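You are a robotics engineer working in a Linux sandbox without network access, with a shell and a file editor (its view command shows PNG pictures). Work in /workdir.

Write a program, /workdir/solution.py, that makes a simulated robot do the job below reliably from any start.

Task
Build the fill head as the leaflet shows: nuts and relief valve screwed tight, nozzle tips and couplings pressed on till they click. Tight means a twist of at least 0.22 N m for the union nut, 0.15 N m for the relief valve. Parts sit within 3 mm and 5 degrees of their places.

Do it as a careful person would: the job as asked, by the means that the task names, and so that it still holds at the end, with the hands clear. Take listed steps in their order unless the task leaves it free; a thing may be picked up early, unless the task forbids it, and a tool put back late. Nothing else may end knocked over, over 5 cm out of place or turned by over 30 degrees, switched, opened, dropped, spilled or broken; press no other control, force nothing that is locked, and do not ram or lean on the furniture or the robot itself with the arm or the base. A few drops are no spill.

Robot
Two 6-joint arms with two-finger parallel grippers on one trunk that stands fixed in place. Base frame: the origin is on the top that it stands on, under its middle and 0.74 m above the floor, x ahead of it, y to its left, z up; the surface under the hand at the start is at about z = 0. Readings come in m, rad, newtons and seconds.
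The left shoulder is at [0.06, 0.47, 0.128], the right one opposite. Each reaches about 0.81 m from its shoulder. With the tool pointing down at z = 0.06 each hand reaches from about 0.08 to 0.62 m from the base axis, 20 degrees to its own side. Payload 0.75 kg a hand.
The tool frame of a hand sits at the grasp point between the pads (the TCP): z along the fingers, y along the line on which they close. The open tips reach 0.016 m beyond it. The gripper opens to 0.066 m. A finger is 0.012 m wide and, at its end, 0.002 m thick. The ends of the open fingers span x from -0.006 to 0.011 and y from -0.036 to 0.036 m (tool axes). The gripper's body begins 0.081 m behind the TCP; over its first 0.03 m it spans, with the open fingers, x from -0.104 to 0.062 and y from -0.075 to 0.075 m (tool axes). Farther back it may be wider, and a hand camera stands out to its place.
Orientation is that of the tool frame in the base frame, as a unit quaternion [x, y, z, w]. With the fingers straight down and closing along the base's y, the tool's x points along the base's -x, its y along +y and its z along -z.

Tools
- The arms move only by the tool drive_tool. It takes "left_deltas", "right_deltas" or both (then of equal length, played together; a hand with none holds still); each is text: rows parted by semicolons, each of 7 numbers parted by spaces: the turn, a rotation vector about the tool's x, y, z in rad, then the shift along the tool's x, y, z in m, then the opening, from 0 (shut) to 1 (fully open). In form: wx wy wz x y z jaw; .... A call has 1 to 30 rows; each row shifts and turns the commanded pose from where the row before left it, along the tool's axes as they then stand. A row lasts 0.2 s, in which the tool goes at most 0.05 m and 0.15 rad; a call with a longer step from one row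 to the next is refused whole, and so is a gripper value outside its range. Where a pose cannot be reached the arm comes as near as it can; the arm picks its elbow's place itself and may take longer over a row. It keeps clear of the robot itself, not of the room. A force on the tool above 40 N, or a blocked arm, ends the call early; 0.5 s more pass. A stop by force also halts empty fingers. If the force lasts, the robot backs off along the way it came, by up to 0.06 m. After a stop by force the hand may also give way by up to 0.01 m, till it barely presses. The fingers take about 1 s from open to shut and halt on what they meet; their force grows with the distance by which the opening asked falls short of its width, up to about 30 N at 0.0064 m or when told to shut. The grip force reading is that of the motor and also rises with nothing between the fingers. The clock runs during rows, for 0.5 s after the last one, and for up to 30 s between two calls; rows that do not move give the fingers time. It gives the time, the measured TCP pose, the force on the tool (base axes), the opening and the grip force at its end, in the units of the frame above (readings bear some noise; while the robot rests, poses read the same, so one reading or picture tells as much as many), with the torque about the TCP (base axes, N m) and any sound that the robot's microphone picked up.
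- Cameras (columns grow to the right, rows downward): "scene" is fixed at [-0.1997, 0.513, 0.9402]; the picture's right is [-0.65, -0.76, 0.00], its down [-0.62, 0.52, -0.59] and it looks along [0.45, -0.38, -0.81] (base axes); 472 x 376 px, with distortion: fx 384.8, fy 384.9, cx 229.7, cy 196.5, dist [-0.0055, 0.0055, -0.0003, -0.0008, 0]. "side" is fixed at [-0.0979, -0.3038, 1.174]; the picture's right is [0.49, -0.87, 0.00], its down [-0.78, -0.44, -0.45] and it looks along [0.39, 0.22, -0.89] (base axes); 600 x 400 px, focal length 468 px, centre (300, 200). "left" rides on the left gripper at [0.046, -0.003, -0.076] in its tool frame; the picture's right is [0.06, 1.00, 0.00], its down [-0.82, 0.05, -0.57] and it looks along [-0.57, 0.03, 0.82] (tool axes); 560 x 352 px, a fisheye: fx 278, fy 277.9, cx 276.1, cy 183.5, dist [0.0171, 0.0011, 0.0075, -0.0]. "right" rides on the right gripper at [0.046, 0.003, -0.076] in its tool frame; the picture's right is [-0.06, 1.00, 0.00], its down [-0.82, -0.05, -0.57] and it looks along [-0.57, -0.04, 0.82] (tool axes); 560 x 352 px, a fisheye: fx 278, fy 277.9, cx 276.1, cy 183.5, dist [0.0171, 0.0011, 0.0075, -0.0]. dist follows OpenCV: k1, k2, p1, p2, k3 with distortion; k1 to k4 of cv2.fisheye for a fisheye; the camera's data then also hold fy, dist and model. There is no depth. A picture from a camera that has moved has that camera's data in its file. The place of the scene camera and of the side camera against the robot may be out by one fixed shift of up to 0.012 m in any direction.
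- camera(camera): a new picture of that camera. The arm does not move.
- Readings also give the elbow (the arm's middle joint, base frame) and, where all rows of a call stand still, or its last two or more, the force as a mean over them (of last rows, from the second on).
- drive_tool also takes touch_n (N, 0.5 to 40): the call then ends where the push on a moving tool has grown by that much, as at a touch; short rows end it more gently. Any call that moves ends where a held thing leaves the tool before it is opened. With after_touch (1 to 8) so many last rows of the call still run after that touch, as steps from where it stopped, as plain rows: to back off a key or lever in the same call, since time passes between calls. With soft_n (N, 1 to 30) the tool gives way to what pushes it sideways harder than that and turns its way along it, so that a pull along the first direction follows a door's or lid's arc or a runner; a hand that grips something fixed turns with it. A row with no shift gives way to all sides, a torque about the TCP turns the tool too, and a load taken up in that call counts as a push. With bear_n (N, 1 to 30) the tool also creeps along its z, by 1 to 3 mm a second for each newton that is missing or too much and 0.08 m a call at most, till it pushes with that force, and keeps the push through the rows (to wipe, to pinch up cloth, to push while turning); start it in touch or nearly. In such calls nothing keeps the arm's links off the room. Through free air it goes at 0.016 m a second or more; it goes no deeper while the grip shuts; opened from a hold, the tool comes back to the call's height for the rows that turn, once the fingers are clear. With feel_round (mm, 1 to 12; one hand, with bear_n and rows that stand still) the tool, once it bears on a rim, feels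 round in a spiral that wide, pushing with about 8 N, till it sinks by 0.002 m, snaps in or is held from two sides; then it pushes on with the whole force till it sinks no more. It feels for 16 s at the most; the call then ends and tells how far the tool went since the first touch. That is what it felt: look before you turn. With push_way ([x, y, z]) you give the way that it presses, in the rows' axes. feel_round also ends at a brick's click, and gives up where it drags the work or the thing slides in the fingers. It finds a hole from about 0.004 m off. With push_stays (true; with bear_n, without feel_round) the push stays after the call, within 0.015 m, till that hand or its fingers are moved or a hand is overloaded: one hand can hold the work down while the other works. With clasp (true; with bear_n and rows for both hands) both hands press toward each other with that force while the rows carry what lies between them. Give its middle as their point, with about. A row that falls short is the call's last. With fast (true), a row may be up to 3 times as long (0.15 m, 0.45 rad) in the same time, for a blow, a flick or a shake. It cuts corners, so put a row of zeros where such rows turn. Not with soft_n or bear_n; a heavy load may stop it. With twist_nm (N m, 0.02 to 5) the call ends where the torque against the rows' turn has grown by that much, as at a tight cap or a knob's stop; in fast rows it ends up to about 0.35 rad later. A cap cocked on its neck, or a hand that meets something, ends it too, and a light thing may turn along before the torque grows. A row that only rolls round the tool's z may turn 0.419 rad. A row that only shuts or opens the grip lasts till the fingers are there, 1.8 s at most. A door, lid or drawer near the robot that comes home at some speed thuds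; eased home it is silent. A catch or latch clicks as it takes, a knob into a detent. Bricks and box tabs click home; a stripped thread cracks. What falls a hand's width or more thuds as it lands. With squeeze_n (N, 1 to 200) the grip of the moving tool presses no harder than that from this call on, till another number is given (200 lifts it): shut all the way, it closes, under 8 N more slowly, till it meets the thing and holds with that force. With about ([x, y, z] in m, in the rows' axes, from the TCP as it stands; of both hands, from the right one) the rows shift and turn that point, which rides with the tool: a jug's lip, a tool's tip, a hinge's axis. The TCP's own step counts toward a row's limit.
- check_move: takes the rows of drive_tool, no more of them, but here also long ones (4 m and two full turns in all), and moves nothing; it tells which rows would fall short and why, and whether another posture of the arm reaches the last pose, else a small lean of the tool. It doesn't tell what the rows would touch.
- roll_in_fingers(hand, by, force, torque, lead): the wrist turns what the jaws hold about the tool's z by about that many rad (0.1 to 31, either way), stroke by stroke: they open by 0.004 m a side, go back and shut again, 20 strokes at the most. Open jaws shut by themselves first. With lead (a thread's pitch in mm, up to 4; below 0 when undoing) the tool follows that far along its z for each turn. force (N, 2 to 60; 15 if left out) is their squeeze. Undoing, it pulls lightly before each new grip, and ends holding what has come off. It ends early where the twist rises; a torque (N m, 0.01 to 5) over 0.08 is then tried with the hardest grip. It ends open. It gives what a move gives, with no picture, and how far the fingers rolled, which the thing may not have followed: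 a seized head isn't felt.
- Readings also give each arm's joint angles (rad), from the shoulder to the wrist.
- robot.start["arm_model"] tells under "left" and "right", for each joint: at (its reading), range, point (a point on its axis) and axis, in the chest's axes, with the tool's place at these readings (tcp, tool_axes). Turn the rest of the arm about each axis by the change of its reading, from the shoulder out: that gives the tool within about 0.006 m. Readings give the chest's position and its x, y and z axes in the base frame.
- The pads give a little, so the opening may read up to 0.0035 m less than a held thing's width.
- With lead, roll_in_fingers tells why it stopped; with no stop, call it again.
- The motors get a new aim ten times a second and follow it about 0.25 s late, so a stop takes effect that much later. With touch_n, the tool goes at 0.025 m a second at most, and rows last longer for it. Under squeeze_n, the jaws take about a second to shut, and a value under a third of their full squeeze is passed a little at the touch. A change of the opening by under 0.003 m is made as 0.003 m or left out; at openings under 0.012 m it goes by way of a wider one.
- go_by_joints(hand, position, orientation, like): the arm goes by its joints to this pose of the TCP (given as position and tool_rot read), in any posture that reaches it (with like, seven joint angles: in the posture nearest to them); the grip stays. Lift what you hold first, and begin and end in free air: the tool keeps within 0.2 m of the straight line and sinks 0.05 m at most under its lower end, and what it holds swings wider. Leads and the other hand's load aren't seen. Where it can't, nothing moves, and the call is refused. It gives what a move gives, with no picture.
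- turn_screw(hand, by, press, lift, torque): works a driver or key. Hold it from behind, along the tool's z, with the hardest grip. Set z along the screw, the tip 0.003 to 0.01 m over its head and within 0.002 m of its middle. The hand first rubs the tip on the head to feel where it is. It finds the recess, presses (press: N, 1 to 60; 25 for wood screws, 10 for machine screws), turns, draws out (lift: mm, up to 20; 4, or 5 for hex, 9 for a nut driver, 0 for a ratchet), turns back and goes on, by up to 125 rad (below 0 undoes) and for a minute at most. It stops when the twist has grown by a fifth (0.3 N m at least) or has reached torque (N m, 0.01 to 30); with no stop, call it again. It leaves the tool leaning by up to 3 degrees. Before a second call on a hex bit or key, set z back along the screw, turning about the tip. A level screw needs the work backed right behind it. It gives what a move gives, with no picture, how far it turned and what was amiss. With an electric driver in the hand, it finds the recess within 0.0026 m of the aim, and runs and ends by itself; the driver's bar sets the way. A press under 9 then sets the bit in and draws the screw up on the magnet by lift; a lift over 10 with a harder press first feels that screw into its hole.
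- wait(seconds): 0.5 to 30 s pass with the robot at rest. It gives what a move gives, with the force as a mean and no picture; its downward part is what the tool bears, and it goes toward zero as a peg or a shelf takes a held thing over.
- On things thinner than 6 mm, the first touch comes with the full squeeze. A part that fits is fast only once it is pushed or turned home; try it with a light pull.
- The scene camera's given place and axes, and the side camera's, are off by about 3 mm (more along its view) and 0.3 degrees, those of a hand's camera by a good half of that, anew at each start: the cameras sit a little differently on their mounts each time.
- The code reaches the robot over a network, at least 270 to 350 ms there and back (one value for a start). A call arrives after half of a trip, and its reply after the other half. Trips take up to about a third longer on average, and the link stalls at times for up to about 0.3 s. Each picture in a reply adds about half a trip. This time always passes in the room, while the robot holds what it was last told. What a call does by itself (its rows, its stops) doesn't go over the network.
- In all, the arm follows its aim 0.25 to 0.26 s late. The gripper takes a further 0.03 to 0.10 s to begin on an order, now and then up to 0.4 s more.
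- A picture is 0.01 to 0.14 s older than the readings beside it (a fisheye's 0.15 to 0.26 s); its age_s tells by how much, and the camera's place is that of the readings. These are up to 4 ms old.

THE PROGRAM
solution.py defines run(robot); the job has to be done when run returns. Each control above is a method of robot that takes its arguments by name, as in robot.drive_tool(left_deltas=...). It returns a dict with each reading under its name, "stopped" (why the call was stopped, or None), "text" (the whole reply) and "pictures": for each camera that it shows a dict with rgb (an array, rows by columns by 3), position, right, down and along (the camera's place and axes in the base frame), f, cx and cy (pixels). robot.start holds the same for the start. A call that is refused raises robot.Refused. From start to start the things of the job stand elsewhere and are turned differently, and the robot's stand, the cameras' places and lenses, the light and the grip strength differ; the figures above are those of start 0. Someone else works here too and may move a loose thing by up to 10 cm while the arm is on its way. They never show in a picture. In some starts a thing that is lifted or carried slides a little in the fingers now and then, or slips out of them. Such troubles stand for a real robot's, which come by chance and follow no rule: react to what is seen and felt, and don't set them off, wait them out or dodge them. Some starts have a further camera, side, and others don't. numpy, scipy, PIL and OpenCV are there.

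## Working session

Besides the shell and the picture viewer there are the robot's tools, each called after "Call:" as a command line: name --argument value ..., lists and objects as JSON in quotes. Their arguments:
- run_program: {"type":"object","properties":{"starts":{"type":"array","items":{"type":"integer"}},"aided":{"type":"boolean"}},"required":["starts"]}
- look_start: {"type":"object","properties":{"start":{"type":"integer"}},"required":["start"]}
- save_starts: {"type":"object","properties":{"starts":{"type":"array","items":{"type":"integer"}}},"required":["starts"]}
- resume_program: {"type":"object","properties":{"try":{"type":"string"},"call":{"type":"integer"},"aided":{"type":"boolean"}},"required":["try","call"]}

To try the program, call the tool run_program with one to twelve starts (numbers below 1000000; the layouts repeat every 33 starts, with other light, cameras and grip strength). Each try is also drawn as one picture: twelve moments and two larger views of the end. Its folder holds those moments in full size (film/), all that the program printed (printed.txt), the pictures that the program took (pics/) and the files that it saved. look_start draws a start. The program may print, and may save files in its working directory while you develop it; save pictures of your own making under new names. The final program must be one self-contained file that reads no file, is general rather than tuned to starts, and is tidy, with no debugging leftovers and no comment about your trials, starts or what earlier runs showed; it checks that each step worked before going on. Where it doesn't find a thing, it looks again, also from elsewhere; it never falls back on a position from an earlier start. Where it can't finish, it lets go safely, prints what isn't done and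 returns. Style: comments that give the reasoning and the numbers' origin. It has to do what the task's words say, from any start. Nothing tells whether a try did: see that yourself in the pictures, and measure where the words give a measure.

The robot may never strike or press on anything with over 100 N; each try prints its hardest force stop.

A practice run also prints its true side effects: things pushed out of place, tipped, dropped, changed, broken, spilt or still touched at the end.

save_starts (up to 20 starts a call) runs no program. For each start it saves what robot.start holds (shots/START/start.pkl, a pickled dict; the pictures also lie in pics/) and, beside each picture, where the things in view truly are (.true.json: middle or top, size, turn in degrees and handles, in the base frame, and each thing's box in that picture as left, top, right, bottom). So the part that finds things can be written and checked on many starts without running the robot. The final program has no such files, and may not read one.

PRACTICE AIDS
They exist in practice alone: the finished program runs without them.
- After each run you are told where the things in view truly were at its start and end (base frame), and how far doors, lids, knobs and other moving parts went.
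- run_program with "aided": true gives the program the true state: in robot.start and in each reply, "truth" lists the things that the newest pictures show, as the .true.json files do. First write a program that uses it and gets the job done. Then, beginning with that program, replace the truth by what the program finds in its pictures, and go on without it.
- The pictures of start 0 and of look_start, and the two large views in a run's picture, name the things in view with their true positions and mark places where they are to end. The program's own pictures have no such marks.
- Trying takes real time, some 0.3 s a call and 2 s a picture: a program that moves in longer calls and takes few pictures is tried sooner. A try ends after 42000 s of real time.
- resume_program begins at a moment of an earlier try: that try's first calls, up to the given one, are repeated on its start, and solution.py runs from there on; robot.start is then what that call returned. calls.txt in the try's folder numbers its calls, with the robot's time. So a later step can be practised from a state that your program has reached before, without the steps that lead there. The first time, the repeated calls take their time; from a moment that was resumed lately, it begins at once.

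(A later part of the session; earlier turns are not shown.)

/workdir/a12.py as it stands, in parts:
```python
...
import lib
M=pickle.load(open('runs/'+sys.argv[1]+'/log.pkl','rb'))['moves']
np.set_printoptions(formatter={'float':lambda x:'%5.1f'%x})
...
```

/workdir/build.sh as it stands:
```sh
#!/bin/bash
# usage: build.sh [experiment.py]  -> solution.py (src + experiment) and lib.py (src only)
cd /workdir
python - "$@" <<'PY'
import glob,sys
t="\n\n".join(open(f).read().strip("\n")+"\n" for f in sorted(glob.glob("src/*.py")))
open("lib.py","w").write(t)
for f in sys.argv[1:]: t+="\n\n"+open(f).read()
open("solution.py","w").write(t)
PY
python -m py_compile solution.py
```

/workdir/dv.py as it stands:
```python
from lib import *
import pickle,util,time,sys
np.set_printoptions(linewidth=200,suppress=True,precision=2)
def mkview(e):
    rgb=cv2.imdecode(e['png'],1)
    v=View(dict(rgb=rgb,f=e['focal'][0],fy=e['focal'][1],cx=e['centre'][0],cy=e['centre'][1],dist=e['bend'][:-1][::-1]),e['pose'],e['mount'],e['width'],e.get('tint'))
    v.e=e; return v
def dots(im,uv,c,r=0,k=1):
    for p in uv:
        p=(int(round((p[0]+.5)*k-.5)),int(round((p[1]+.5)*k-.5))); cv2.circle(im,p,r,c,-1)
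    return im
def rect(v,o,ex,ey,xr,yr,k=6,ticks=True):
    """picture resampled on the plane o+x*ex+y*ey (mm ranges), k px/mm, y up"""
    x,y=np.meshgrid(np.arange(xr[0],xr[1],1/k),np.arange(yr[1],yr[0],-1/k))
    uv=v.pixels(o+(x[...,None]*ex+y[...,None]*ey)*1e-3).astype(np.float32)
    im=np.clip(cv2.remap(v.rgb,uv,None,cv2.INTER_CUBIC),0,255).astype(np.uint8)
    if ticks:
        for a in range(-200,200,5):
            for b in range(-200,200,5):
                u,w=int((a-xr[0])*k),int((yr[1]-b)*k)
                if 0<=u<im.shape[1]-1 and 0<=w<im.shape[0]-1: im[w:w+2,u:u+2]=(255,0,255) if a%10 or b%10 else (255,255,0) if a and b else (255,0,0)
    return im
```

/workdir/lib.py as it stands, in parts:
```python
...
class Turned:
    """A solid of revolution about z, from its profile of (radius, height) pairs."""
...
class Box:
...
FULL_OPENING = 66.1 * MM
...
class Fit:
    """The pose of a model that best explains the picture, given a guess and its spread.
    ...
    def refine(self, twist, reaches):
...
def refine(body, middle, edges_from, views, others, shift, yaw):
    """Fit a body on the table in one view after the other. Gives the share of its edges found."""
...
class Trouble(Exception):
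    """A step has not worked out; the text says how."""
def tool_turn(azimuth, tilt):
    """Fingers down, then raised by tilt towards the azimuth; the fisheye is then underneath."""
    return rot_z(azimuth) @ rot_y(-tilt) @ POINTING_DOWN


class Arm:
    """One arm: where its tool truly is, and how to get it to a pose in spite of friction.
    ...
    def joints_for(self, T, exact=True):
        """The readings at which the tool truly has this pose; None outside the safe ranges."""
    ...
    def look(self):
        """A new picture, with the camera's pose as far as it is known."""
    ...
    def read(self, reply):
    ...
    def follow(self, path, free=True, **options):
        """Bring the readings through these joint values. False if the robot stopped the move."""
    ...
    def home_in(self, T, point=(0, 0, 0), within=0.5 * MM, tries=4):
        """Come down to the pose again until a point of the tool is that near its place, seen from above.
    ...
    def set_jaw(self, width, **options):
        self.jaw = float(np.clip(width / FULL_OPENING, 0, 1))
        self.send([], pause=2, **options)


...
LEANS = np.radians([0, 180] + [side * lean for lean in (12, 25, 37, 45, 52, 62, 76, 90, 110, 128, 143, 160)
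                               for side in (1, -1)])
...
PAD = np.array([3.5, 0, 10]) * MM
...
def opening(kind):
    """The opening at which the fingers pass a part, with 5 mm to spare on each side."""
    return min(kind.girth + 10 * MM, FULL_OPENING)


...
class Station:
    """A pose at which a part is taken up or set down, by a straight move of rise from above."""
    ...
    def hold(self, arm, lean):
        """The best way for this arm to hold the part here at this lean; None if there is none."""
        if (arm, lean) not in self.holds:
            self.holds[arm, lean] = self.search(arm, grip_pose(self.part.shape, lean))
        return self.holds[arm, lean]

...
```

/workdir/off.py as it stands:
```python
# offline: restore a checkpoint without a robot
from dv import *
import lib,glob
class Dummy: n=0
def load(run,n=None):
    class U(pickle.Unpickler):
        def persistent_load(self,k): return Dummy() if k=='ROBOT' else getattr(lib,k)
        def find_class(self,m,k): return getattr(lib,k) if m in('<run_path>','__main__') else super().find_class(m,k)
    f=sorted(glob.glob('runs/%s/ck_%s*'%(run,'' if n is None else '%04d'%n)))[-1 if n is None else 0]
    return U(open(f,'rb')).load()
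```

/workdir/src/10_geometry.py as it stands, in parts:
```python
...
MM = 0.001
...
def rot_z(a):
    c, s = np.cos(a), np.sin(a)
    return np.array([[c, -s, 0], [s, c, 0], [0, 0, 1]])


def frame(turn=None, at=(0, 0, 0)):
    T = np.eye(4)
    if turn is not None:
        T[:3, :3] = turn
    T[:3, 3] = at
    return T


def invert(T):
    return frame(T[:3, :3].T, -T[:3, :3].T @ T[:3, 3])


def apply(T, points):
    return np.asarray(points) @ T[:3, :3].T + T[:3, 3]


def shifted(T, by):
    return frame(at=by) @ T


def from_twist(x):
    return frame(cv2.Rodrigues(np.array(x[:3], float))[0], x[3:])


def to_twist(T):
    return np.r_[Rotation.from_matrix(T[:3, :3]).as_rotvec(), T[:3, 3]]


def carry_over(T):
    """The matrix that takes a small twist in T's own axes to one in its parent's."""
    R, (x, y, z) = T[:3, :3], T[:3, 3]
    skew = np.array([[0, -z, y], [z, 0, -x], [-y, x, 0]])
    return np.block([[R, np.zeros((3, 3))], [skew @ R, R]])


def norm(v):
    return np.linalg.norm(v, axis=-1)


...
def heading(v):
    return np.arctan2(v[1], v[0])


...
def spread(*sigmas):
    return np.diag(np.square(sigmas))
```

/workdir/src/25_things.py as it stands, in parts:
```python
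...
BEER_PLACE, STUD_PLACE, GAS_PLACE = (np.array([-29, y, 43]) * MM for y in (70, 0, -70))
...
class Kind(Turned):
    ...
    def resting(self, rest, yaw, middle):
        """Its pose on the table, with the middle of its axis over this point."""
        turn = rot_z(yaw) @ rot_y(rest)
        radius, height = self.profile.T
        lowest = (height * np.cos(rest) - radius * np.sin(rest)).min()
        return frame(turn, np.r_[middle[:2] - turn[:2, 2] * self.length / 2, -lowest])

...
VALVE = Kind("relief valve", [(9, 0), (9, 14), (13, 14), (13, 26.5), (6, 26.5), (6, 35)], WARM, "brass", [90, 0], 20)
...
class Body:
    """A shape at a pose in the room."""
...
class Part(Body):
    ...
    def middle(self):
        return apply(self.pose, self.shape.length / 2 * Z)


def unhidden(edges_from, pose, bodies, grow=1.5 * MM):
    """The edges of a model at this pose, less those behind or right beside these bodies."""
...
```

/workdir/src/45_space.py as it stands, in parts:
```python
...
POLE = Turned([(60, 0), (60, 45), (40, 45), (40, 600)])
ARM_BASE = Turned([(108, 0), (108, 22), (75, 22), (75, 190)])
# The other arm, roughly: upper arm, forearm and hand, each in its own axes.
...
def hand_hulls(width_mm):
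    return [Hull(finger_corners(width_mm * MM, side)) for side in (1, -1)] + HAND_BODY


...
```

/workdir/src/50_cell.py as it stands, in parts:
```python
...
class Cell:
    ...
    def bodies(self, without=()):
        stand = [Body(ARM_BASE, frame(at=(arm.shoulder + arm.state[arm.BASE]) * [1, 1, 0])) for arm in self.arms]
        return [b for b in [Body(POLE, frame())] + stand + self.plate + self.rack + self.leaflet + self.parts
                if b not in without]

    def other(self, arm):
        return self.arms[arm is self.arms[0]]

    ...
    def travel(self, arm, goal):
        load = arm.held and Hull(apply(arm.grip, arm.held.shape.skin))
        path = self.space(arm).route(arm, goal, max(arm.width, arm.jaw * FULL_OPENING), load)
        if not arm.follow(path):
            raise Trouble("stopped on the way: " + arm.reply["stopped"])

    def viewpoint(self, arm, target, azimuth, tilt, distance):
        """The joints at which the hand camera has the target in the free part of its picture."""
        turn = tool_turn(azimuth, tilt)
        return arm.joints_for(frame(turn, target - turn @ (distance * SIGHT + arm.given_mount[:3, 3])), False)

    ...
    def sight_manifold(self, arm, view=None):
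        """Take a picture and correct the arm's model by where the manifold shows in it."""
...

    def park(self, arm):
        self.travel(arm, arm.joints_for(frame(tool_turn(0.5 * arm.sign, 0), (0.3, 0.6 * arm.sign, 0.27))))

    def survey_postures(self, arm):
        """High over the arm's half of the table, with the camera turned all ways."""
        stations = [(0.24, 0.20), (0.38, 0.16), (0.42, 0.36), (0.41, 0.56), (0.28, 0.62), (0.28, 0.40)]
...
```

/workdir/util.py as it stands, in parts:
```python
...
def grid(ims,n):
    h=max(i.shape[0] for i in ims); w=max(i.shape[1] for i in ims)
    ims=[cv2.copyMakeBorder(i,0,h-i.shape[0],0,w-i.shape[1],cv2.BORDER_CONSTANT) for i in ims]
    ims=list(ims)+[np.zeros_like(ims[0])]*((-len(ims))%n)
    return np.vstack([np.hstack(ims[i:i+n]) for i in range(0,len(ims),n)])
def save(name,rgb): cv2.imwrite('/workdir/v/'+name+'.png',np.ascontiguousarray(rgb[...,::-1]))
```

View /workdir/v/m.png

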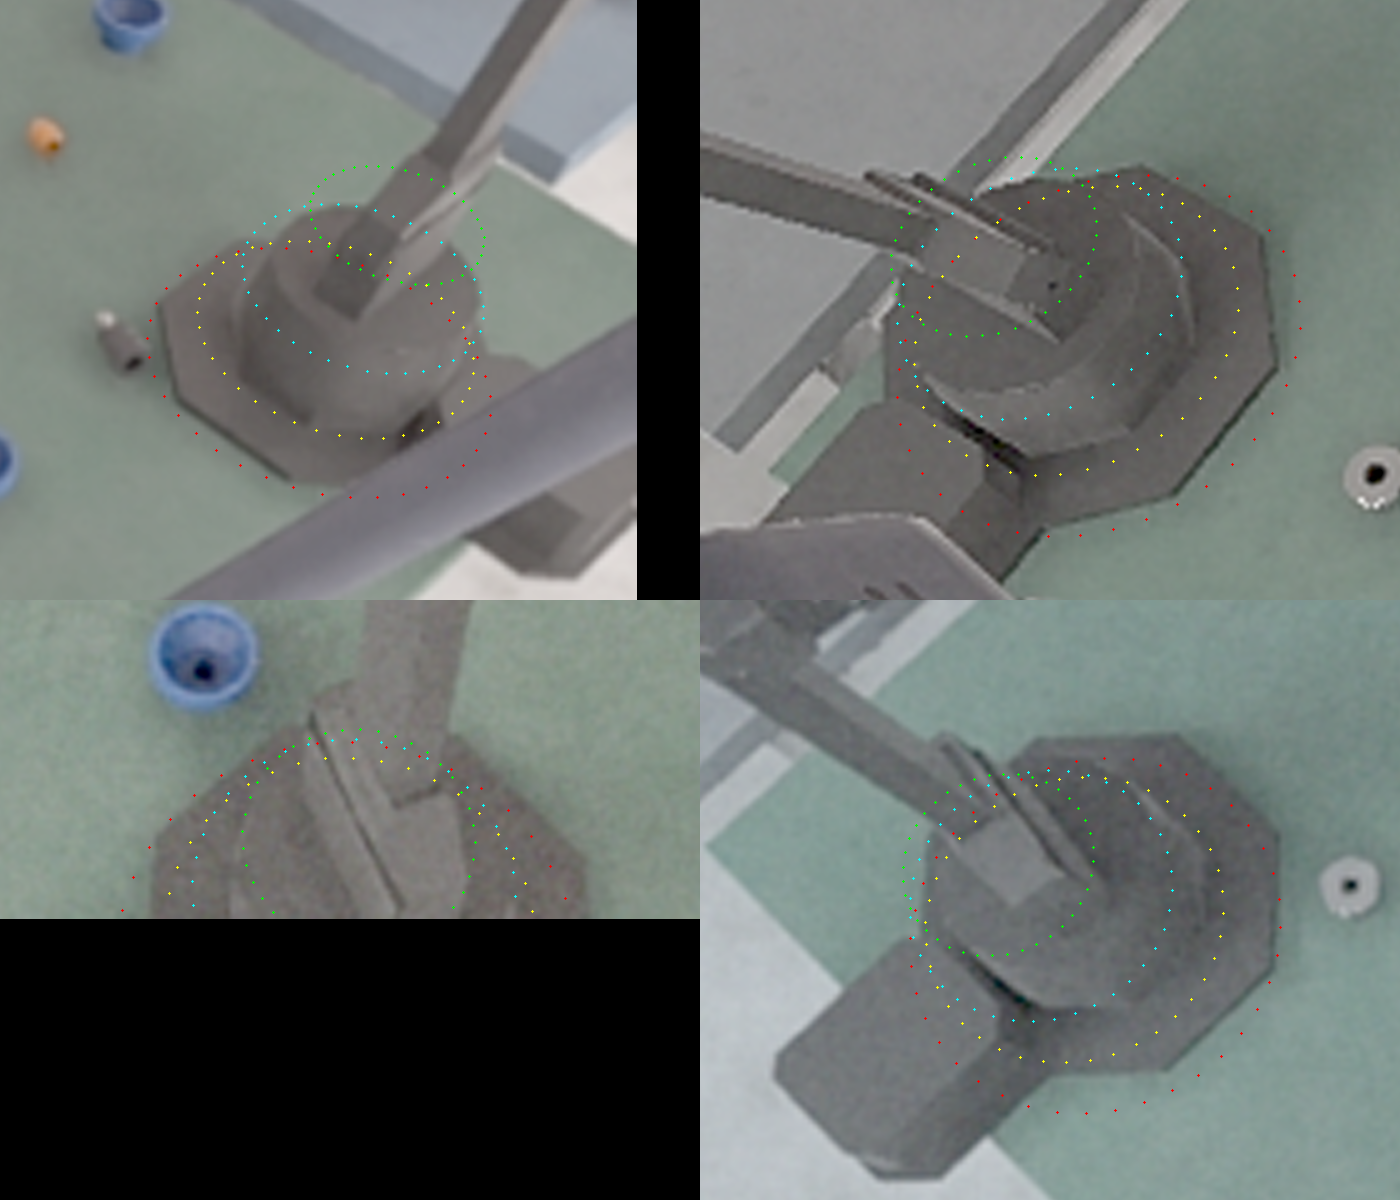

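```bash
cd /workdir && python - <<'E'
s=open('src/45_space.py').read()
s=s.replace("ARM_BASE = Turned([(108, 0), (108, 22), (75, 22), (75, 190)])","ARM_BASE, BASE_BOX = Turned([(106, 0), (106, 8), (72, 79), (42, 79), (42, 190)]), Box((-195, -52, 0), (-60, 52, 65))")
open('src/45_space.py','w').write(s)
s=open('src/50_cell.py').read()
s=s.replace("""        stand = [Body(ARM_BASE, frame(at=(arm.shoulder + arm.state[arm.BASE]) * [1, 1, 0])) for arm in self.arms]
""","""        stand = [Body(shape, frame(at=(arm.shoulder + arm.state[arm.BASE]) * [1, 1, 0]))
                 for arm in self.arms for shape in (ARM_BASE, BASE_BOX)]
""")
s=s.replace("""    def park(self, arm):
        self.travel(arm, arm.joints_for(frame(tool_turn(0.5 * arm.sign, 0), (0.3, 0.6 * arm.sign, 0.27))))
""","""    def park(self, arm):
        q = arm.joints_for(frame(tool_turn(0.5 * arm.sign, 0), (0.3, 0.6 * arm.sign, 0.27)))
        if abs(q - arm.q).max() > 0.1:
            self.travel(arm, q)
""")
open('src/50_cell.py','w').write(s)
E
cat > src/60_hands.py <<'E'
# --------------------------------------------------------------------------
# Taking parts up and setting them down.
# --------------------------------------------------------------------------

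class Hands(Cell):
    def line(self, arm, start, end):
        """The joints along a straight move of the tool; None if some of it is out of reach."""
        move = to_twist(invert(start) @ end)
        count = 1 + int(norm(move[3:]) / (20 * MM) + norm(move[:3]) / 0.2)
        path = [arm.joints_for(start @ from_twist(move * (k + 1) / count)) for k in range(count)]
        return None if any(q is None for q in path) else path

    def glide(self, arm, end, step=12 * MM, **options):
        path = self.line(arm, arm.tool(arm.aim), end)
        if path is None:
            raise Trouble("out of the " + arm.side + " arm's reach")
        return arm.follow(path, step=step, **options)

    def go_to(self, arm, tool):
        q = arm.joints_for(tool)
        if q is None:
            raise Trouble("out of the " + arm.side + " arm's reach")
        self.park(self.other(arm))
        self.travel(arm, q)

    def sight_held(self, arm, view, shift=1.5 * MM, lean=0.05):
        """Fit the held part in the picture; the pads leave it free to slide and swing between them."""
        kind, camera = arm.held.shape, invert(view.mount)
        fingers = [Body(hull, frame()) for hull in hand_hulls(round(arm.width / MM) + 2)[:2]]
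        carry = carry_over(invert(arm.grip) @ frame(at=PAD))
        covariance = carry @ spread(0.015, lean, 0.015, shift, 0.4 * MM, shift) @ carry.T
        fit = Fit(view, camera @ arm.grip, covariance, unhidden(kind.edges, arm.grip, fingers, 0.3 * MM), view.lit)
        if fit.share > 0.6:
            arm.grip = view.mount @ fit.pose
        return fit

    def take(self, part, hold, rise):
        arm, kind, expected = hold.arm, part.shape, part.pose
        arm.jaw = opening(kind) / FULL_OPENING
        self.go_to(arm, shifted(hold.tool, rise * Z))
        view = self.sight_manifold(arm)
        if refine(part, part.middle(), kind.edges, [view], self.bodies(), 2.5 * MM, 0.08) < 0.3:
            raise Trouble("the " + kind.name + " is not where it was")
        # The hand follows the part's shift and, if it lies on its side, its turn.
        waists = [apply(pose, kind.waist * Z) for pose in (expected, part.pose)]
        turn = (heading(part.pose[:3, 2]) - heading(expected[:3, 2])) * (abs(expected[2, 2]) < 0.9)
        tool = frame(rot_z(turn), np.r_[waists[1][:2], waists[0][2]]) @ frame(at=-waists[0]) @ hold.tool
        self.glide(arm, shifted(tool, 4 * MM * Z))
        arm.home_in(shifted(tool, 4 * MM * Z), within=0.8 * MM)
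        self.glide(arm, tool, free=False)
        arm.set_jaw(0)
        if not -4.5 * MM < arm.width - kind.girth < 1.5 * MM:
            raise Trouble("the fingers didn't close on the " + kind.name)
        arm.held, part.state = part, "held"
        arm.grip = invert(arm.tool()) @ tool @ hold.grip
        arm.grip[1, 3] = 0
        self.glide(arm, shifted(tool, rise * Z))
        self.sight_held(arm, arm.look())

    def over(self, arm, hold, height):
        """The tool's pose that has the held part at this height over where the hold was to put it."""
        goal = hold.tool @ hold.grip
        planned = hold.grip[:3, 2], hold.grip[:3, 3]
        swing = Rotation.align_vectors([arm.grip[:3, 2]], [planned[0]])[0].as_matrix()
        return shifted(goal, height * Z) @ invert(frame(swing @ hold.grip[:3, :3], arm.grip[:3, 3]))

    def height(self, arm, hold):
        """How far the held part's foot is over where the hold was to put it."""
        return (arm.tool() @ arm.grip - hold.tool @ hold.grip)[2, 3]

    def hover(self, arm, hold, height):
        """Bring the held part's foot right over its place, by the manifold in the hand's pictures."""
        self.glide(arm, self.over(arm, hold, height))
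        for _ in range(3):
            self.sight_held(arm, self.sight_manifold(arm))
            tool = self.over(arm, hold, height)
            miss = norm(arm.miss(tool, arm.grip[:3, 3])[:2])
            arm.home_in(tool, arm.grip[:3, 3])
            if miss < 1.5 * MM:
                break

    def let_go(self, arm, rise):
        part = arm.held
        part.pose, arm.held = arm.tool() @ arm.grip, None
        arm.set_jaw(opening(part.shape))
        self.glide(arm, shifted(arm.tool(), rise * Z))
E
cat > x_dev.py <<'E'
import pickle, time, os, glob, traceback
np.set_printoptions(linewidth=200, suppress=True, precision=1)
LOG, MOVES, TR = [], [], open('trace.txt', 'w', buffering=1)
def tr(*a): print(*a, file=TR)
def keep(view, arm, tag, **more):
    LOG.append(dict(tag=tag, side=arm.side, png=cv2.imencode('.png', view.rgb.astype(np.uint8))[1], pose=view.pose, mount=view.mount,
                    width=arm.width, focal=view.focal, centre=view.centre, bend=view.bend, q=arm.q, n=arm.robot.n, tint=getattr(arm, 'table_tint', None),
                    kind=arm.held and arm.held.shape.name, grip=getattr(arm, 'grip', None), fits=[], **more))
    view.entry = LOG[-1]; view.index = len(LOG) - 1
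class Proxy:
    def __init__(self, robot, n=0): self.r, self.n, self.start, self.Refused = robot, n, robot.start, robot.Refused
    def __getattr__(self, name):
        f = getattr(self.r, name)
        def call(**k):
            self.n += 1
            return f(**k)
        return call
def checkpoint(cell, tag):
    names = {id(v): k for k, v in globals().items() if isinstance(v, (type, Turned, Box, Hull)) or type(v).__name__ == 'Kind'}
    class P(pickle.Pickler):
        def persistent_id(self, o): return 'ROBOT' if isinstance(o, Proxy) else names.get(id(o))
    with open('ck_%04d_%s.pkl' % (cell.robot.n, tag), 'wb') as f: P(f).dump(cell)
    tr('=== checkpoint', cell.robot.n, tag)
def restore(robot, run, n):
    robot.n = n
    class U(pickle.Unpickler):
        def persistent_load(self, k): return robot if k == 'ROBOT' else globals()[k]
    return U(open(glob.glob('/workdir/runs/%s/ck_%04d_*' % (run, n))[0], 'rb')).load()
def dump(cell):
    pickle.dump(dict(log=LOG, manifold=cell.manifold, moves=MOVES), open('log.pkl', 'wb'))
def extra(r):
    return ' '.join(l for l in r['text'].split('\n') if not l.startswith(('t:', 'left_', 'right_', 'chest', 'left joints', 'right joints')))[:300]
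_send = Arm.send
def _logged_send(self, commands, **k):
    q0, c0 = self.q, self.command; ok = _send(self, commands, **k); t = self.tool()[:3, 3]
    MOVES.append(dict(side=self.side, q0=q0, c0=c0, q=self.q, c=self.command, aim=self.aim, d=self.direction, n=self.robot.n, F=self.force, w=self.width, ok=ok))
    tr('  %d %.0fs %s' % (self.robot.n, self.reply['t'], self.side[0]), np.round(t * 1e3).astype(int), 'off', (t - self.tool(self.aim)[:3, 3]) * 1e3, 'w%.1f g%.0f F' % (self.width * 1e3, self.grip_force), np.round(self.force).astype(int), 'Mz %.2f' % self.reply[self.side + '_moment'][2], extra(self.reply))
    return ok
Arm.send = _logged_send
_look = Arm.look
def _logged_look(self):
    v = _look(self); keep(v, self, ''); return v
Arm.look = _logged_look
_fit = Fit.__init__
def _logged_fit(self, view, *a, **k):
    _fit(self, view, *a, **k)
    import sys; who = sys._getframe(1).f_code.co_name
    if hasattr(view, 'entry'):
        view.entry['fits'].append((who, getattr(self, 'samples', None), self.guess, self.pose))
        d = view.pose[:3, :3] @ (self.pose - self.guess)[:3]
        tr('    v%d %s n%d sh%.2f q%.2f' % (view.index, who, self.matched, self.share, self.quality), 'd', d[:, 3] * 1e3, 'ax', np.degrees(d[:, 2]))
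Fit.__init__ = _logged_fit
E
cat > sv.py <<'E'
# usage: sv.py run "indices" "(x0,x1,y0,y1,k)" [who] -> v/m.png of the logged views
from dv import *
L=pickle.load(open('runs/'+sys.argv[1]+'/log.pkl','rb'))['log']; idx=eval(sys.argv[2]) if len(sys.argv)>2 else range(len(L))
x0,x1,y0,y1,k=eval(sys.argv[3]) if len(sys.argv)>3 else (80,480,0,260,1); ims=[]; who=sys.argv[4] if len(sys.argv)>4 else ''
for i in idx:
    e=L[i]; im=cv2.resize(cv2.imdecode(e['png'],1),None,fx=k,fy=k,interpolation=cv2.INTER_CUBIC)
    for w,S,*_ in e.get('fits',[]):
        if S is not None and who in w: dots(im,S[S[:,2]>0,:2],(0,255,0),0+(k>1.6),k); dots(im,S[S[:,2]==0,:2],(255,0,0),0+(k>1.6),k)
    im=np.ascontiguousarray(im[int(y0*k):int(y1*k),int(x0*k):int(x1*k)]); cv2.putText(im,'%d %s'%(i,e['tag']),(3,14),0,.5,(255,255,0),1); ims.append(im)
util.save('m',util.grid(ims,min(len(ims),max(1,1650//ims[0].shape[1]))))
E
cat > x_h.py <<'E'
def steps(cell, arm, hold, hs, stop=0.012, **k):
    for h in hs:
        ok = cell.glide(arm, cell.over(arm, hold, h * MM), step=5 * MM, free=False, **k); tr('step', h, 'height %.1f' % (cell.height(arm, hold) * 1e3))
        if not ok or cell.height(arm, hold) - h * MM > stop: break
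def observe(cell, arm, p, az, tilt, d):
    cell.travel(arm, cell.viewpoint(arm, p, az, tilt, d)); return cell.sight_manifold(arm)
def xmove(cell, part, goal, entry, leans=None):
    a, b = Station(cell, part, part.pose, 0.04), Station(cell, part, goal, entry + 0.02)
    pairs = [(t, g) for arm in cell.arms for lean in (LEANS if leans is None else np.radians(leans)) if (t := a.hold(arm, lean)) and (g := b.hold(arm, lean))]
    take, give = min(pairs, key=lambda p: p[0].cost + p[1].cost); arm = take.arm
    tr('MOVE', part.shape.name, arm.side, 'lean %.0f' % np.degrees(np.arctan2(take.grip[0, 2], -take.grip[2, 2])), take.cost, give.cost, 'q', np.round(arm.joints_for(give.tool), 2).tolist())
    cell.take(part, take, 0.04)
    cell.go_to(arm, cell.over(arm, give, entry + 0.02)); cell.hover(arm, give, entry + 0.005)
    return arm, give
def xtable(cell, part, rest, yaw, at, leans=None):
    pose = part.shape.resting(np.radians(rest), np.radians(yaw), np.array(at))
    arm, give = xmove(cell, part, pose, 0, leans); steps(cell, arm, give, [1, -2]); cell.let_go(arm, 0.04); part.pose, part.state = pose, 'loose'
    tr('left', refine(part, part.middle(), part.shape.edges, [cell.sight_manifold(arm)], cell.bodies(), 4 * MM, 0.1))
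E
cat > x_e.py <<'E'
def run(robot):
    robot = Proxy(robot); cell = restore(robot, '011_start0', 108); L, R = cell.arms; M = cell.manifold; P = cell.parts
    try:
        xtable(cell, P[3], 90, 100, (0.17, 0.10))
        checkpoint(cell, 'laid')
        arm, give = xmove(cell, P[3], shifted(M, STUD_PLACE + 4 * MM * Z), 0.0115)
        checkpoint(cell, 'hover')
        steps(cell, arm, give, [12, 9, 6, 3, 0], stop=0.005)
        cell.sight_held(arm, cell.sight_manifold(arm))
        cell.let_go(arm, 0.04); cell.sight_manifold(arm)
        checkpoint(cell, 'onstud')
        observe(cell, arm, M[:3, 3] + STUD_PLACE + 0.02 * Z, -1.2, 0.3, 0.16)
    except Exception: traceback.print_exc()
    finally: dump(cell)
E
./build.sh x_dev.py x_h.py x_e.py
```

```text
(no output)
```

Call:
resume_program --try "011_start0" --call 108

```text
start 0: the program ran to its end; ended at 291 s after 19 calls; force stops 0; side effects: none; picture: runs/018_start0/film.png
truly, at the start (base frame, m): fill tube middle [0.319, 0.345, 0.066], turned -92.0 degrees; can bell middle [0.364, -0.358, 0.015], turned 137.0 degrees; fill tube middle [0.318, 0.3, 0.066], turned -92.0 degrees; can bell middle [0.578, -0.431, 0.015], turned -54.0 degrees; fill tube middle [0.316, 0.256, 0.066], turned -92.0 degrees; can bell middle [0.346, -0.628, 0.015], turned -25.0 degrees; fill tube middle [0.314, 0.211, 0.066], turned -92.0 degrees; can bell middle [0.146, -0.215, 0.015], turned 42.0 degrees; union nut middle [0.078, 0.276, 0.009], turned -59.0 degrees; nozzle tip middle [0.31, -0.492, 0.009], turned -25.0 degrees; union nut middle [0.428, 0.018, 0.009], turned -163.0 degrees; nozzle tip middle [0.421, -0.251, 0.009], turned -155.0 degrees; union nut middle [0.587, 0.28, 0.009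], turned 36.0 degrees; nozzle tip middle [0.25, -0.299, 0.009], turned -113.0 degrees; union nut middle [0.459, 0.182, 0.009], turned -136.0 degrees; nozzle tip middle [0.476, -0.373, 0.009], turned -123.0 degrees
truly, at the end (base frame, m): fill tube middle [0.319, 0.345, 0.066], turned -92.0 degrees; can bell middle [0.364, -0.358, 0.015], turned 137.0 degrees; fill tube middle [0.318, 0.3, 0.066], turned -92.0 degrees; can bell middle [0.578, -0.431, 0.015], turned -54.0 degrees; fill tube middle [0.316, 0.256, 0.066], turned -92.0 degrees; can bell middle [0.346, -0.628, 0.015], turned -25.0 degrees; fill tube middle [0.314, 0.211, 0.066], turned -92.0 degrees; can bell middle [0.146, -0.215, 0.015], turned 42.0 degrees; union nut middle [0.078, 0.276, 0.009], turned -59.0 degrees; nozzle tip middle [0.31, -0.492, 0.009], turned -25.0 degrees; union nut middle [0.428, 0.018, 0.009], turned -163.0 degrees; nozzle tip middle [0.421, -0.251, 0.009], turned -155.0 degrees; union nut middle [0.587, 0.28, 0.009], turned 36.0 degrees; nozzle tip middle [0.25, -0.299, 0.009], turned -113.0 degrees; union nut middle [0.459, 0.182, 0.009], turned -136.0 degrees; nozzle tip middle [0.476, -0.373, 0.009], turned -123.0 degrees
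Traceback (most recent call last):
  File "solution.py", line 1456, in run
    arm, give = xmove(cell, P[3], shifted(M, STUD_PLACE + 4 * MM * Z), 0.0115)
                ~~~~~^^^^^^^^^^^^^^^^^^^^^^^^^^^^^^^^^^^^^^^^^^^^^^^^^^^^^^^^^
  File "solution.py", line 1440, in xmove
    take, give = min(pairs, key=lambda p: p[0].cost + p[1].cost); arm = take.arm
                 ~~~^^^^^^^^^^^^^^^^^^^^^^^^^^^^^^^^^^^^^^^^^^^^
ValueError: min() iterable argument is empty
```

```bash
cd /workdir && cat runs/018_start0/trace.txt; python sv.py 018_start0
```

```text
MOVE relief valve left lean 90 1.739954509573111 0.02008981771697157 q [-1.28, 0.3, 1.9, 0.04, 0.97, 0.09]
  109 264s l [215  -4  63] off [ 0.3 -0.2  0.3] w36.1 g0 F [ 1 -3  4] Mz 0.01 
    v0 sight_manifold n35 sh0.95 q0.84 d [ 1.6 -0.5  1.4] ax [-0.2  0.1 -0. ]
    v0 refine n64 sh0.78 q0.69 d [ 1.  -1.1 -1.6] ax [-2.1  0.5 -0.1]
  111 266s l [215  -6  27] off [-0.1 -0.5  0.1] w36.1 g0 F [ 1 -3  3] Mz 0.00 
  112 268s l [216  -6  22] off [ 0.  -0.6 -0.4] w36.1 g0 F [ 1 -4  4] Mz -0.01 
  113 269s l [215  -5  21] off [-0.5 -0.2 -1.1] w24.7 g30 F [0 3 3] Mz 0.00 
  114 272s l [215  -4  59] off [-0.7  0.8 -3.1] w24.7 g30 F [-1  1 -7] Mz -0.02 
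    v1 sight_held n40 sh0.49 q0.44 d [0.3 1.2 1. ] ax [-0.  -0.  -2.5]
  116 274s l [171  99  43] off [1.  0.2 1. ] w24.7 g30 F [  3 -11  -2] Mz -0.06 
  117 276s l [171  98  29] off [ 0.4 -0.5  1.8] w24.7 g30 F [ 1 -1  4] Mz -0.02 
    v2 sight_manifold n0 sh0.00 q0.00 d [0. 0. 0.] ax [0. 0. 0.]
    v2 sight_held n42 sh0.52 q0.43 d [-0.2  1.1  0.9] ax [ 0.1 -0.1 -2.8]
  119 278s l [171  99  27] off [0.3 0.6 0.5] w24.7 g30 F [0 0 4] Mz 0.00 
  120 280s l [170  98  26] off [ 0.2 -1.  -0.5] w24.7 g30 F [ 1 -1  4] Mz -0.03 
  121 282s l [170  98  27] off [-0.1 -0.6 -0.2] w24.7 g30 F [ 1 -1  3] Mz 0.00 
  122 283s l [171  99  27] off [0.8 0.2 0. ] w24.7 g30 F [ 2 -2  4] Mz -0.05 
  123 285s l [170  99  23] off [-0.   0.   0.3] w24.7 g30 F [ 1 -3  4] Mz -0.04 
step 1 height 1.3
  124 286s l [170  99  22] off [-0.3 -0.1  1.7] w24.7 g30 F [ 0  2 15] Mz 0.05 
step -2 height -0.3
  125 288s l [170  98  22] off [-0.2 -0.3  1.7] w35.7 g0 F [0 0 0] Mz -0.01 
  126 290s l [170  99  60] off [-0.4  0.5 -1.2] w35.7 g0 F [-1  1 -5] Mz 0.02 
    v3 sight_manifold n33 sh0.79 q0.75 d [ 0.5  0.3 -0.2] ax [-0.2 -0.1 -0. ]
    v3 refine n61 sh0.74 q0.63 d [-3.2 -0.4 -0.5] ax [ 0.3  0.  -0.2]
left 0.5899851238529487
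=== checkpoint 127 laid
```

```bash
cd /workdir && cat >> off.py <<'E'
def sh(c,st):
    t=time.time(); o=[]
    for arm in c.arms:
        o.append(arm.side[0]+': '+' '.join('%d(%.1f,az%d)'%(round(np.degrees(l)),h.cost,np.degrees(heading(h.tool[:3,2]+1e-3*-h.tool[:3,0]))) for l in sorted(LEANS) if (h:=st.hold(arm,l))))
    print('   ',*o,'%.1fs'%(time.time()-t))
E
cat > t6.py <<'E'
from off import *
c=load('018_start0',127); M=c.manifold; P=c.parts
p=P[3]; sh(c,Station(c,p,p.pose,0.04)); sh(c,Station(c,p,shifted(M,STUD_PLACE+4*MM*Z),0.0315))
for at in ((.17,.1),(.17,.03),(.17,-.03),(.4,.45)):
  for yaw in range(0,360,30):
    print(at,yaw,end=''); st=Station(c,p,VALVE.resting(np.pi/2,np.radians(yaw),np.array(at)),0.04)
    print([(a.side[0],l) for a in c.arms for l in (-62,-52,-45,37,45,52,62) if st.hold(a,np.radians(l))])
E
python t6.py; python sv.py 018_start0 "range(4)" "(130,430,30,230,2.5)"
```

```text
    l: 76(0.6,az-80) 90(0.1,az-80) 110(0.8,az99) 128(1.2,az99) r: -143(4.5,az99) -128(2.0,az99) -110(0.9,az99) -90(0.6,az-80) 90(1.4,az-80) 110(1.4,az99) 128(2.2,az99) 0.1s
    l: -62(1.8,az-30) -52(1.6,az0) -45(1.5,az-15) -37(1.2,az-60) -25(0.8,az-60) -12(0.2,az-75) 12(0.5,az-120) 25(0.8,az-15) 37(1.2,az-15) 45(1.3,az0) 52(1.4,az-15) r: -62(1.6,az-30) -52(1.6,az165) -45(1.5,az180) -37(1.3,az-165) -25(0.8,az60) -12(0.2,az60) 0(0.0,az60) 12(0.2,az-120) 25(0.6,az-120) 37(1.0,az180) 45(1.2,az-60) 52(1.2,az180) 0.7s
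(0.17, 0.1) 0[('l', -62), ('l', 45), ('l', 52), ('l', 62)]
(0.17, 0.1) 30[('l', 45), ('l', 52), ('l', 62)]
(0.17, 0.1) 60[('l', -62), ('l', -52), ('l', 45), ('l', 52), ('l', 62)]
(0.17, 0.1) 90[('l', -62), ('l', 37), ('l', 45), ('l', 62)]
(0.17, 0.1) 120[('l', -62), ('l', 62)]
(0.17, 0.1) 150[('l', -62), ('l', -52), ('l', 37), ('l', 45), ('l', 52), ('l', 62)]
(0.17, 0.1) 180[('l', -62), ('l', -52), ('l', 37), ('l', 45), ('l', 52), ('l', 62)]
(0.17, 0.1) 210[]
(0.17, 0.1) 240[('l', -62), ('l', -52), ('l', 45), ('l', 52), ('l', 62), ('r', -62), ('r', -52), ('r', 37), ('r', 45), ('r', 52), ('r', 62)]
(0.17, 0.1) 270[('l', -62), ('l', -52), ('r', 52), ('r', 62)]
(0.17, 0.1) 300[('r', 45), ('r', 52), ('r', 62)]
(0.17, 0.1) 330[('l', 62), ('r', 62)]
(0.17, 0.03) 0[('l', 62), ('r', 62)]
(0.17, 0.03) 30[('l', -62), ('l', 62), ('r', -62), ('r', 62)]
(0.17, 0.03) 60[('l', -62), ('l', -52), ('l', 45), ('l', 52), ('l', 62)]
(0.17, 0.03) 90[('l', -62), ('l', 37), ('l', 62)]
(0.17, 0.03) 120[('l', -62), ('l', 37), ('l', 62), ('r', -62), ('r', 62)]
(0.17, 0.03) 150[('l', -62), ('l', -52), ('l', 45), ('l', 52), ('l', 62)]
(0.17, 0.03) 180[]
(0.17, 0.03) 210[]
(0.17, 0.03) 240[('l', -62), ('l', -52), ('l', 52), ('l', 62), ('r', -62), ('r', 52), ('r', 62)]
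(0.17, 0.03) 270[('l', -62), ('r', -62), ('r', 62)]
(0.17, 0.03) 300[('r', 52), ('r', 62)]
(0.17, 0.03) 330[('l', 62), ('r', 62)]
(0.17, -0.03) 0[('l', 62), ('r', 62)]
(0.17, -0.03) 30[('l', 62), ('r', 62)]
(0.17, -0.03) 60[('l', -62), ('l', -52), ('l', 45), ('l', 52), ('l', 62), ('r', -62), ('r', -52)]
(0.17, -0.03) 90[('l', -62), ('l', 37), ('l', 62), ('r', -62), ('r', -52)]
(0.17, -0.03) 120[('l', -62), ('l', -52), ('l', 45), ('l', 52), ('l', 62), ('r', -62), ('r', -52), ('r', 52), ('r', 62)]
(0.17, -0.03) 150[]
(0.17, -0.03) 180[]
(0.17, -0.03) 210[('r', -62), ('r', -52), ('r', 45), ('r', 52), ('r', 62)]
(0.17, -0.03) 240[('l', 62), ('r', -62), ('r', 37), ('r', 62)]
(0.17, -0.03) 270[('r', -62), ('r', 37), ('r', 62)]
(0.17, -0.03) 300[('r', 45), ('r', 52), ('r', 62)]
(0.17, -0.03) 330[('l', 62), ('r', 62)]
(0.4, 0.45) 0[('l', -62), ('l', -52)]
(0.4, 0.45) 30[('l', -62), ('l', -52), ('l', 37), ('l', 45), ('l', 52), ('l', 62)]
(0.4, 0.45) 60[('l', -62), ('l', -52), ('l', 37), ('l', 45), ('l', 52), ('l', 62)]
(0.4, 0.45) 90[('l', -62), ('l', -52), ('l', 37), ('l', 45), ('l', 52), ('l', 62)]
(0.4, 0.45) 120[('l', -62), ('l', -52), ('l', 37), ('l', 45), ('l', 52), ('l', 62)]
(0.4, 0.45) 150[('l', -62), ('l', -52), ('l', 37), ('l', 45), ('l', 52), ('l', 62)]
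(0.4, 0.45) 180[]
(0.4, 0.45) 210[('l', -62), ('l', 52), ('l', 62)]
(0.4, 0.45) 240[('l', 62)]
(0.4, 0.45) 270[('l', -62), ('l', -52), ('l', 52), ('l', 62)]
(0.4, 0.45) 300[('l', -62), ('l', -52), ('l', 37), ('l', 45), ('l', 52), ('l', 62)]
(0.4, 0.45) 330[('l', -62), ('l', -52)]
```

View /workdir/v/m.png

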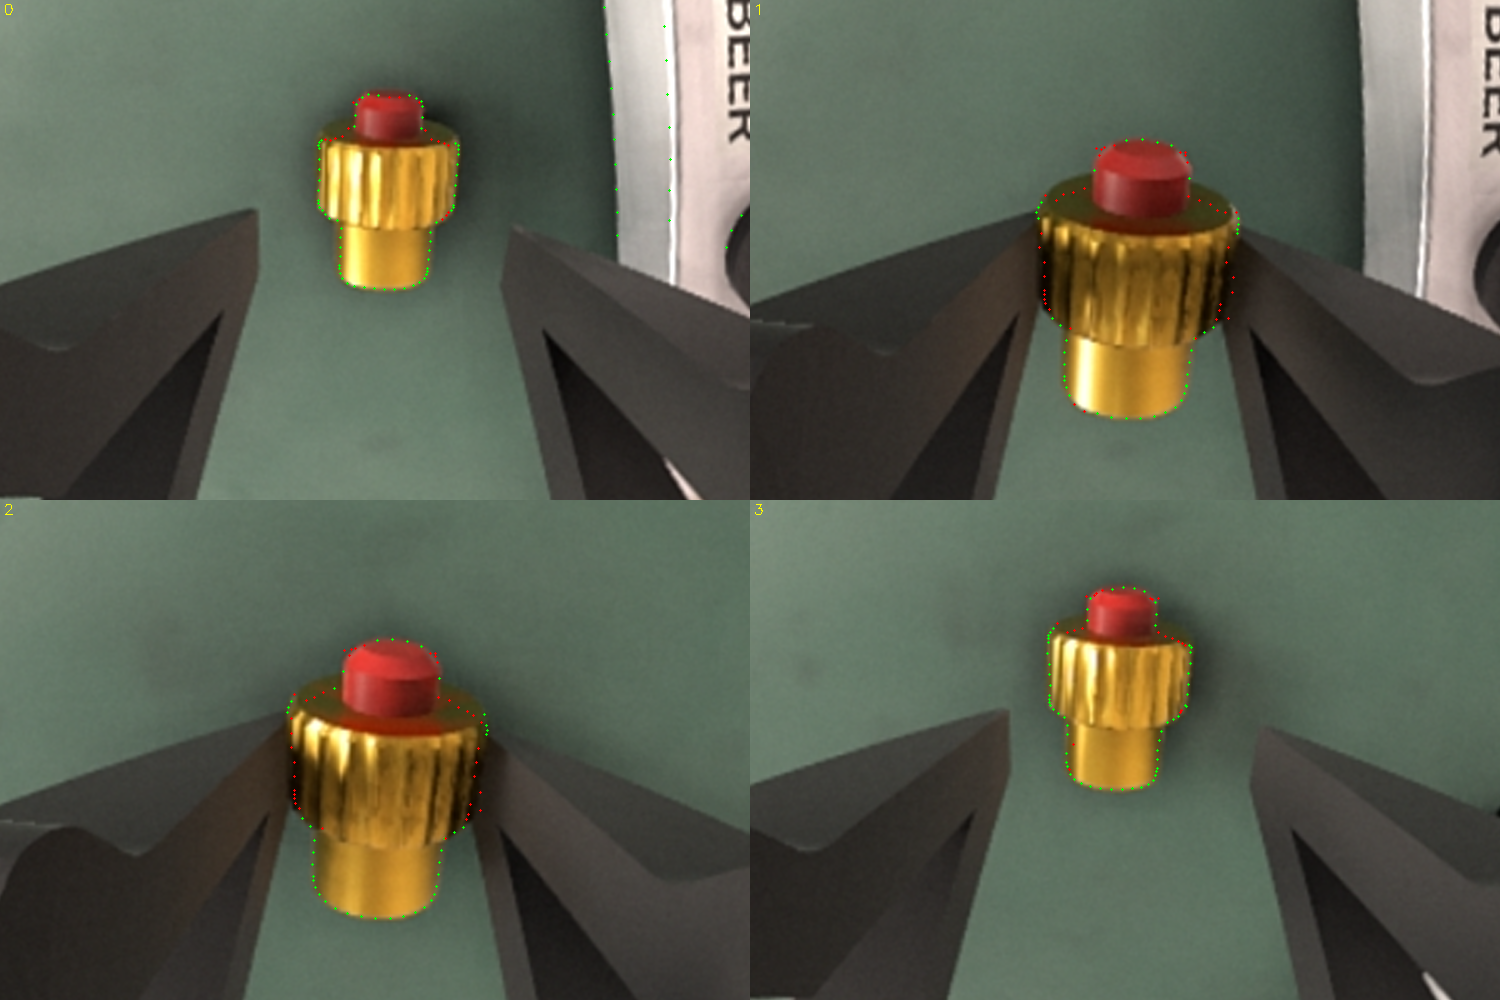

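```bash
cd /workdir && cat > x_e.py <<'E'
def run(robot):
    robot = Proxy(robot); cell = restore(robot, '018_start0', 127); L, R = cell.arms; M = cell.manifold; P = cell.parts
    try:
        xtable(cell, P[3], 90, 55, (0.17, 0.10))
        arm, give = xmove(cell, P[3], shifted(M, STUD_PLACE + 4 * MM * Z), 0.0115, [45])
        checkpoint(cell, 'hover')
        steps(cell, arm, give, [12, 10, 8, 6, 4, 2, 0], stop=0.003)
        cell.sight_held(arm, cell.sight_manifold(arm))
        cell.let_go(arm, 0.04); cell.sight_manifold(arm)
        observe(cell, arm, M[:3, 3] + STUD_PLACE + 0.02 * Z, -1.2, 0.3, 0.16)
        checkpoint(cell, 'onstud')
    except Exception: traceback.print_exc()
    finally: dump(cell)
E
./build.sh x_dev.py x_h.py x_e.py
```

```text
(no output)
```

Call:
resume_program --try "018_start0" --call 127

```text
start 0: the program ran to its end; ended at 370 s after 49 calls; force stops 0; side effects: none; picture: runs/019_start0/film.png
truly, at the start (base frame, m): fill tube middle [0.319, 0.345, 0.066], turned -92.0 degrees; can bell middle [0.364, -0.358, 0.015], turned 137.0 degrees; fill tube middle [0.318, 0.3, 0.066], turned -92.0 degrees; can bell middle [0.578, -0.431, 0.015], turned -54.0 degrees; fill tube middle [0.316, 0.256, 0.066], turned -92.0 degrees; can bell middle [0.346, -0.628, 0.015], turned -25.0 degrees; fill tube middle [0.314, 0.211, 0.066], turned -92.0 degrees; can bell middle [0.146, -0.215, 0.015], turned 42.0 degrees; union nut middle [0.078, 0.276, 0.009], turned -59.0 degrees; nozzle tip middle [0.31, -0.492, 0.009], turned -25.0 degrees; union nut middle [0.428, 0.018, 0.009], turned -163.0 degrees; nozzle tip middle [0.421, -0.251, 0.009], turned -155.0 degrees; union nut middle [0.587, 0.28, 0.009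], turned 36.0 degrees; nozzle tip middle [0.25, -0.299, 0.009], turned -113.0 degrees; union nut middle [0.459, 0.182, 0.009], turned -136.0 degrees; nozzle tip middle [0.476, -0.373, 0.009], turned -123.0 degrees
truly, at the end (base frame, m): fill tube middle [0.319, 0.345, 0.066], turned -92.0 degrees; can bell middle [0.364, -0.358, 0.015], turned 137.0 degrees; fill tube middle [0.318, 0.3, 0.066], turned -92.0 degrees; can bell middle [0.578, -0.431, 0.015], turned -54.0 degrees; fill tube middle [0.316, 0.256, 0.066], turned -92.0 degrees; can bell middle [0.346, -0.628, 0.015], turned -25.0 degrees; fill tube middle [0.314, 0.211, 0.066], turned -92.0 degrees; can bell middle [0.146, -0.215, 0.015], turned 42.0 degrees; union nut middle [0.078, 0.276, 0.009], turned -59.0 degrees; nozzle tip middle [0.31, -0.492, 0.009], turned -25.0 degrees; union nut middle [0.428, 0.018, 0.009], turned -163.0 degrees; nozzle tip middle [0.421, -0.251, 0.009], turned -155.0 degrees; union nut middle [0.587, 0.28, 0.009], turned 36.0 degrees; nozzle tip middle [0.25, -0.299, 0.009], turned -113.0 degrees; union nut middle [0.459, 0.182, 0.009], turned -136.0 degrees; nozzle tip middle [0.476, -0.373, 0.009], turned -123.0 degrees
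```

```bash
cd /workdir && tail -n +17 runs/019_start0/trace.txt; python sv.py 019_start0 "range(4,len(L))" "(80,480,0,260,1.35)"
```

```text
  141 312s l [169  99  28] off [-0.5 -0.5  0.3] w24.7 g30 F [ 0 -3  3] Mz 0.03 
  142 314s l [170 100  28] off [ 0.1 -0.2  0.8] w24.7 g30 F [ 1 -2  4] Mz -0.03 
  143 315s l [170  99  23] off [ 0.5 -0.5  0.2] w24.7 g30 F [ 0 -2  3] Mz -0.02 
step 1 height 1.2
  144 316s l [170 100  22] off [0.5 0.1 1.4] w24.7 g30 F [ 1 -1 12] Mz 0.01 
step -2 height -0.6
  145 318s l [170 100  22] off [0.6 0.1 1.4] w35.7 g0 F [0 0 0] Mz -0.02 
  146 321s l [171 100  60] off [ 0.8  0.5 -1.6] w35.7 g0 F [ 0  2 -7] Mz -0.04 
    v3 sight_manifold n16 sh0.73 q0.73 d [0.7 0.1 0.5] ax [-0.1  0.  -0. ]
    v3 refine n60 sh0.73 q0.64 d [ 0.6 -0.3 -0.6] ax [ 0.6 -0.4 -0.1]
left 0.5998309189294265
MOVE relief valve left lean 45 3.1580769711728207 1.2687509743307401 q [-1.45, 0.85, 0.95, 0.85, 1.34, 1.46]
  148 325s l [175 106  63] off [0.3 0.2 1.3] w35.7 g0 F [ 1 -1  3] Mz -0.18 
    v4 sight_manifold n36 sh0.75 q0.74 d [ 1.1 -0.7  1.6] ax [-0.2  0.1 -0. ]
    v4 refine n51 sh0.85 q0.64 d [-0.1  1.6  0.2] ax [-0.  -0.  -0.9]
  150 327s l [175 106  26] off [ 0.2 -0.5  0.3] w35.7 g0 F [ 2 -2  4] Mz -0.18 
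  151 328s l [175 107  22] off [ 0.4 -0.4  0.4] w35.7 g0 F [ 0 -2  5] Mz -0.16 
  152 330s l [176 107  22] off [ 0.7 -0.2 -0.1] w24.7 g30 F [ 3 -1  5] Mz -0.15 
  153 332s l [175 108  60] off [ 0.3  0.8 -2.3] w24.7 g30 F [-1  1 -8] Mz 0.15 
    v5 sight_held n46 sh0.82 q0.66 d [-2.3 -4.2 -3.2] ax [-0.5  0.3  1.9]
  155 338s l [267 -82 110] off [-1.8 -0.4  1.8] w24.7 g30 F [ 1 -4  4] Mz 0.15 
  156 340s l [267 -82  92] off [-1.6 -0.3 -1.2] w24.7 g30 F [0 0 3] Mz 0.12 
    v6 sight_manifold n118 sh0.98 q0.94 d [ 0.7 -0.7  0.2] ax [-0.   0.1 -0. ]
    v6 sight_held n46 sh0.82 q0.65 d [ 3.9 -0.2 -1.5] ax [-7.8  0.5 -0.5]
  158 342s l [272 -81  97] off [2.6 1.  0.2] w24.7 g30 F [ 0 -1  3] Mz 0.11 
  159 344s l [269 -82  97] off [-0.4 -0.   0.3] w24.7 g30 F [1 3 2] Mz 0.05 
    v7 sight_manifold n144 sh0.97 q0.91 d [-0.  -0.1  0.2] ax [ 0.  0. -0.]
    v7 sight_held n44 sh0.79 q0.64 d [ 0.1 -0.3 -0.1] ax [-0.3  0.5 -0. ]
  161 346s l [270 -83  97] off [ 0.8 -0.7  0.3] w24.7 g30 F [ 2 -4  4] Mz 0.17 
  162 348s l [269 -81  93] off [-0.3  0.7 -3.5] w24.7 g30 F [ 2 -6  3] Mz 0.13 
  163 350s l [269 -82  99] off [-0.4  0.1  1.9] w24.7 g30 F [ 1 -5  3] Mz 0.08 
  164 351s l [270 -82  97] off [ 0.3 -0.3  0.4] w24.7 g30 F [ 0 -1  3] Mz 0.12 
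=== checkpoint 164 hover
  165 352s l [270 -82  93] off [ 0.4 -0.6  0.9] w24.7 g30 F [ 1 -4  3] Mz 0.14 
step 12 height 13.0
  166 354s l [269 -82  91] off [-0.1 -0.   0.2] w24.7 g30 F [ 1 -4  3] Mz 0.13 
step 10 height 10.3
  167 355s l [269 -82  89] off [-0.2 -0.3  0.8] w24.7 g30 F [ 0 -4  2] Mz 0.12 
step 8 height 8.9
  168 356s l [269 -82  87] off [-0.3 -0.3  0.9] w24.7 g30 F [ 1 -5  4] Mz 0.14 
step 6 height 7.0
  169 358s l [269 -82  86] off [-0.3 -0.5  1.8] w24.7 g30 F [ 0 -5  4] Mz 0.13 
step 4 height 5.9
  170 359s l [269 -83  86] off [-0.3 -0.7  3.7] w24.7 g30 F [ 0 -3  7] Mz 0.15 
step 2 height 5.8
    v8 sight_manifold n133 sh0.99 q0.94 d [ 0.  -0.1  0.1] ax [-0.  0. -0.]
    v8 sight_held n46 sh0.82 q0.69 d [-0.7  0.   0.9] ax [0.8 0.1 0. ]
  172 361s l [269 -83  86] off [-0.3 -0.9  3.5] w35.7 g0 F [ 1 -8  2] Mz 0.08 heard: thud
  173 364s l [269 -83 126] off [ 0.1  0.2 -0.1] w35.7 g0 F [ 1 -4 -4] Mz -0.12 
    v9 sight_manifold n157 sh0.96 q0.92 d [-0.3  0.2 -0.2] ax [ 0.1 -0.  -0. ]
  175 370s l [275 -59 138] off [0.3 0.6 0.1] w35.7 g0 F [  6 -16   2] Mz -0.01 
    v10 sight_manifold n68 sh0.96 q0.93 d [0.  0.5 0.2] ax [ 0.  -0.1 -0. ]
=== checkpoint 176 onstud
```

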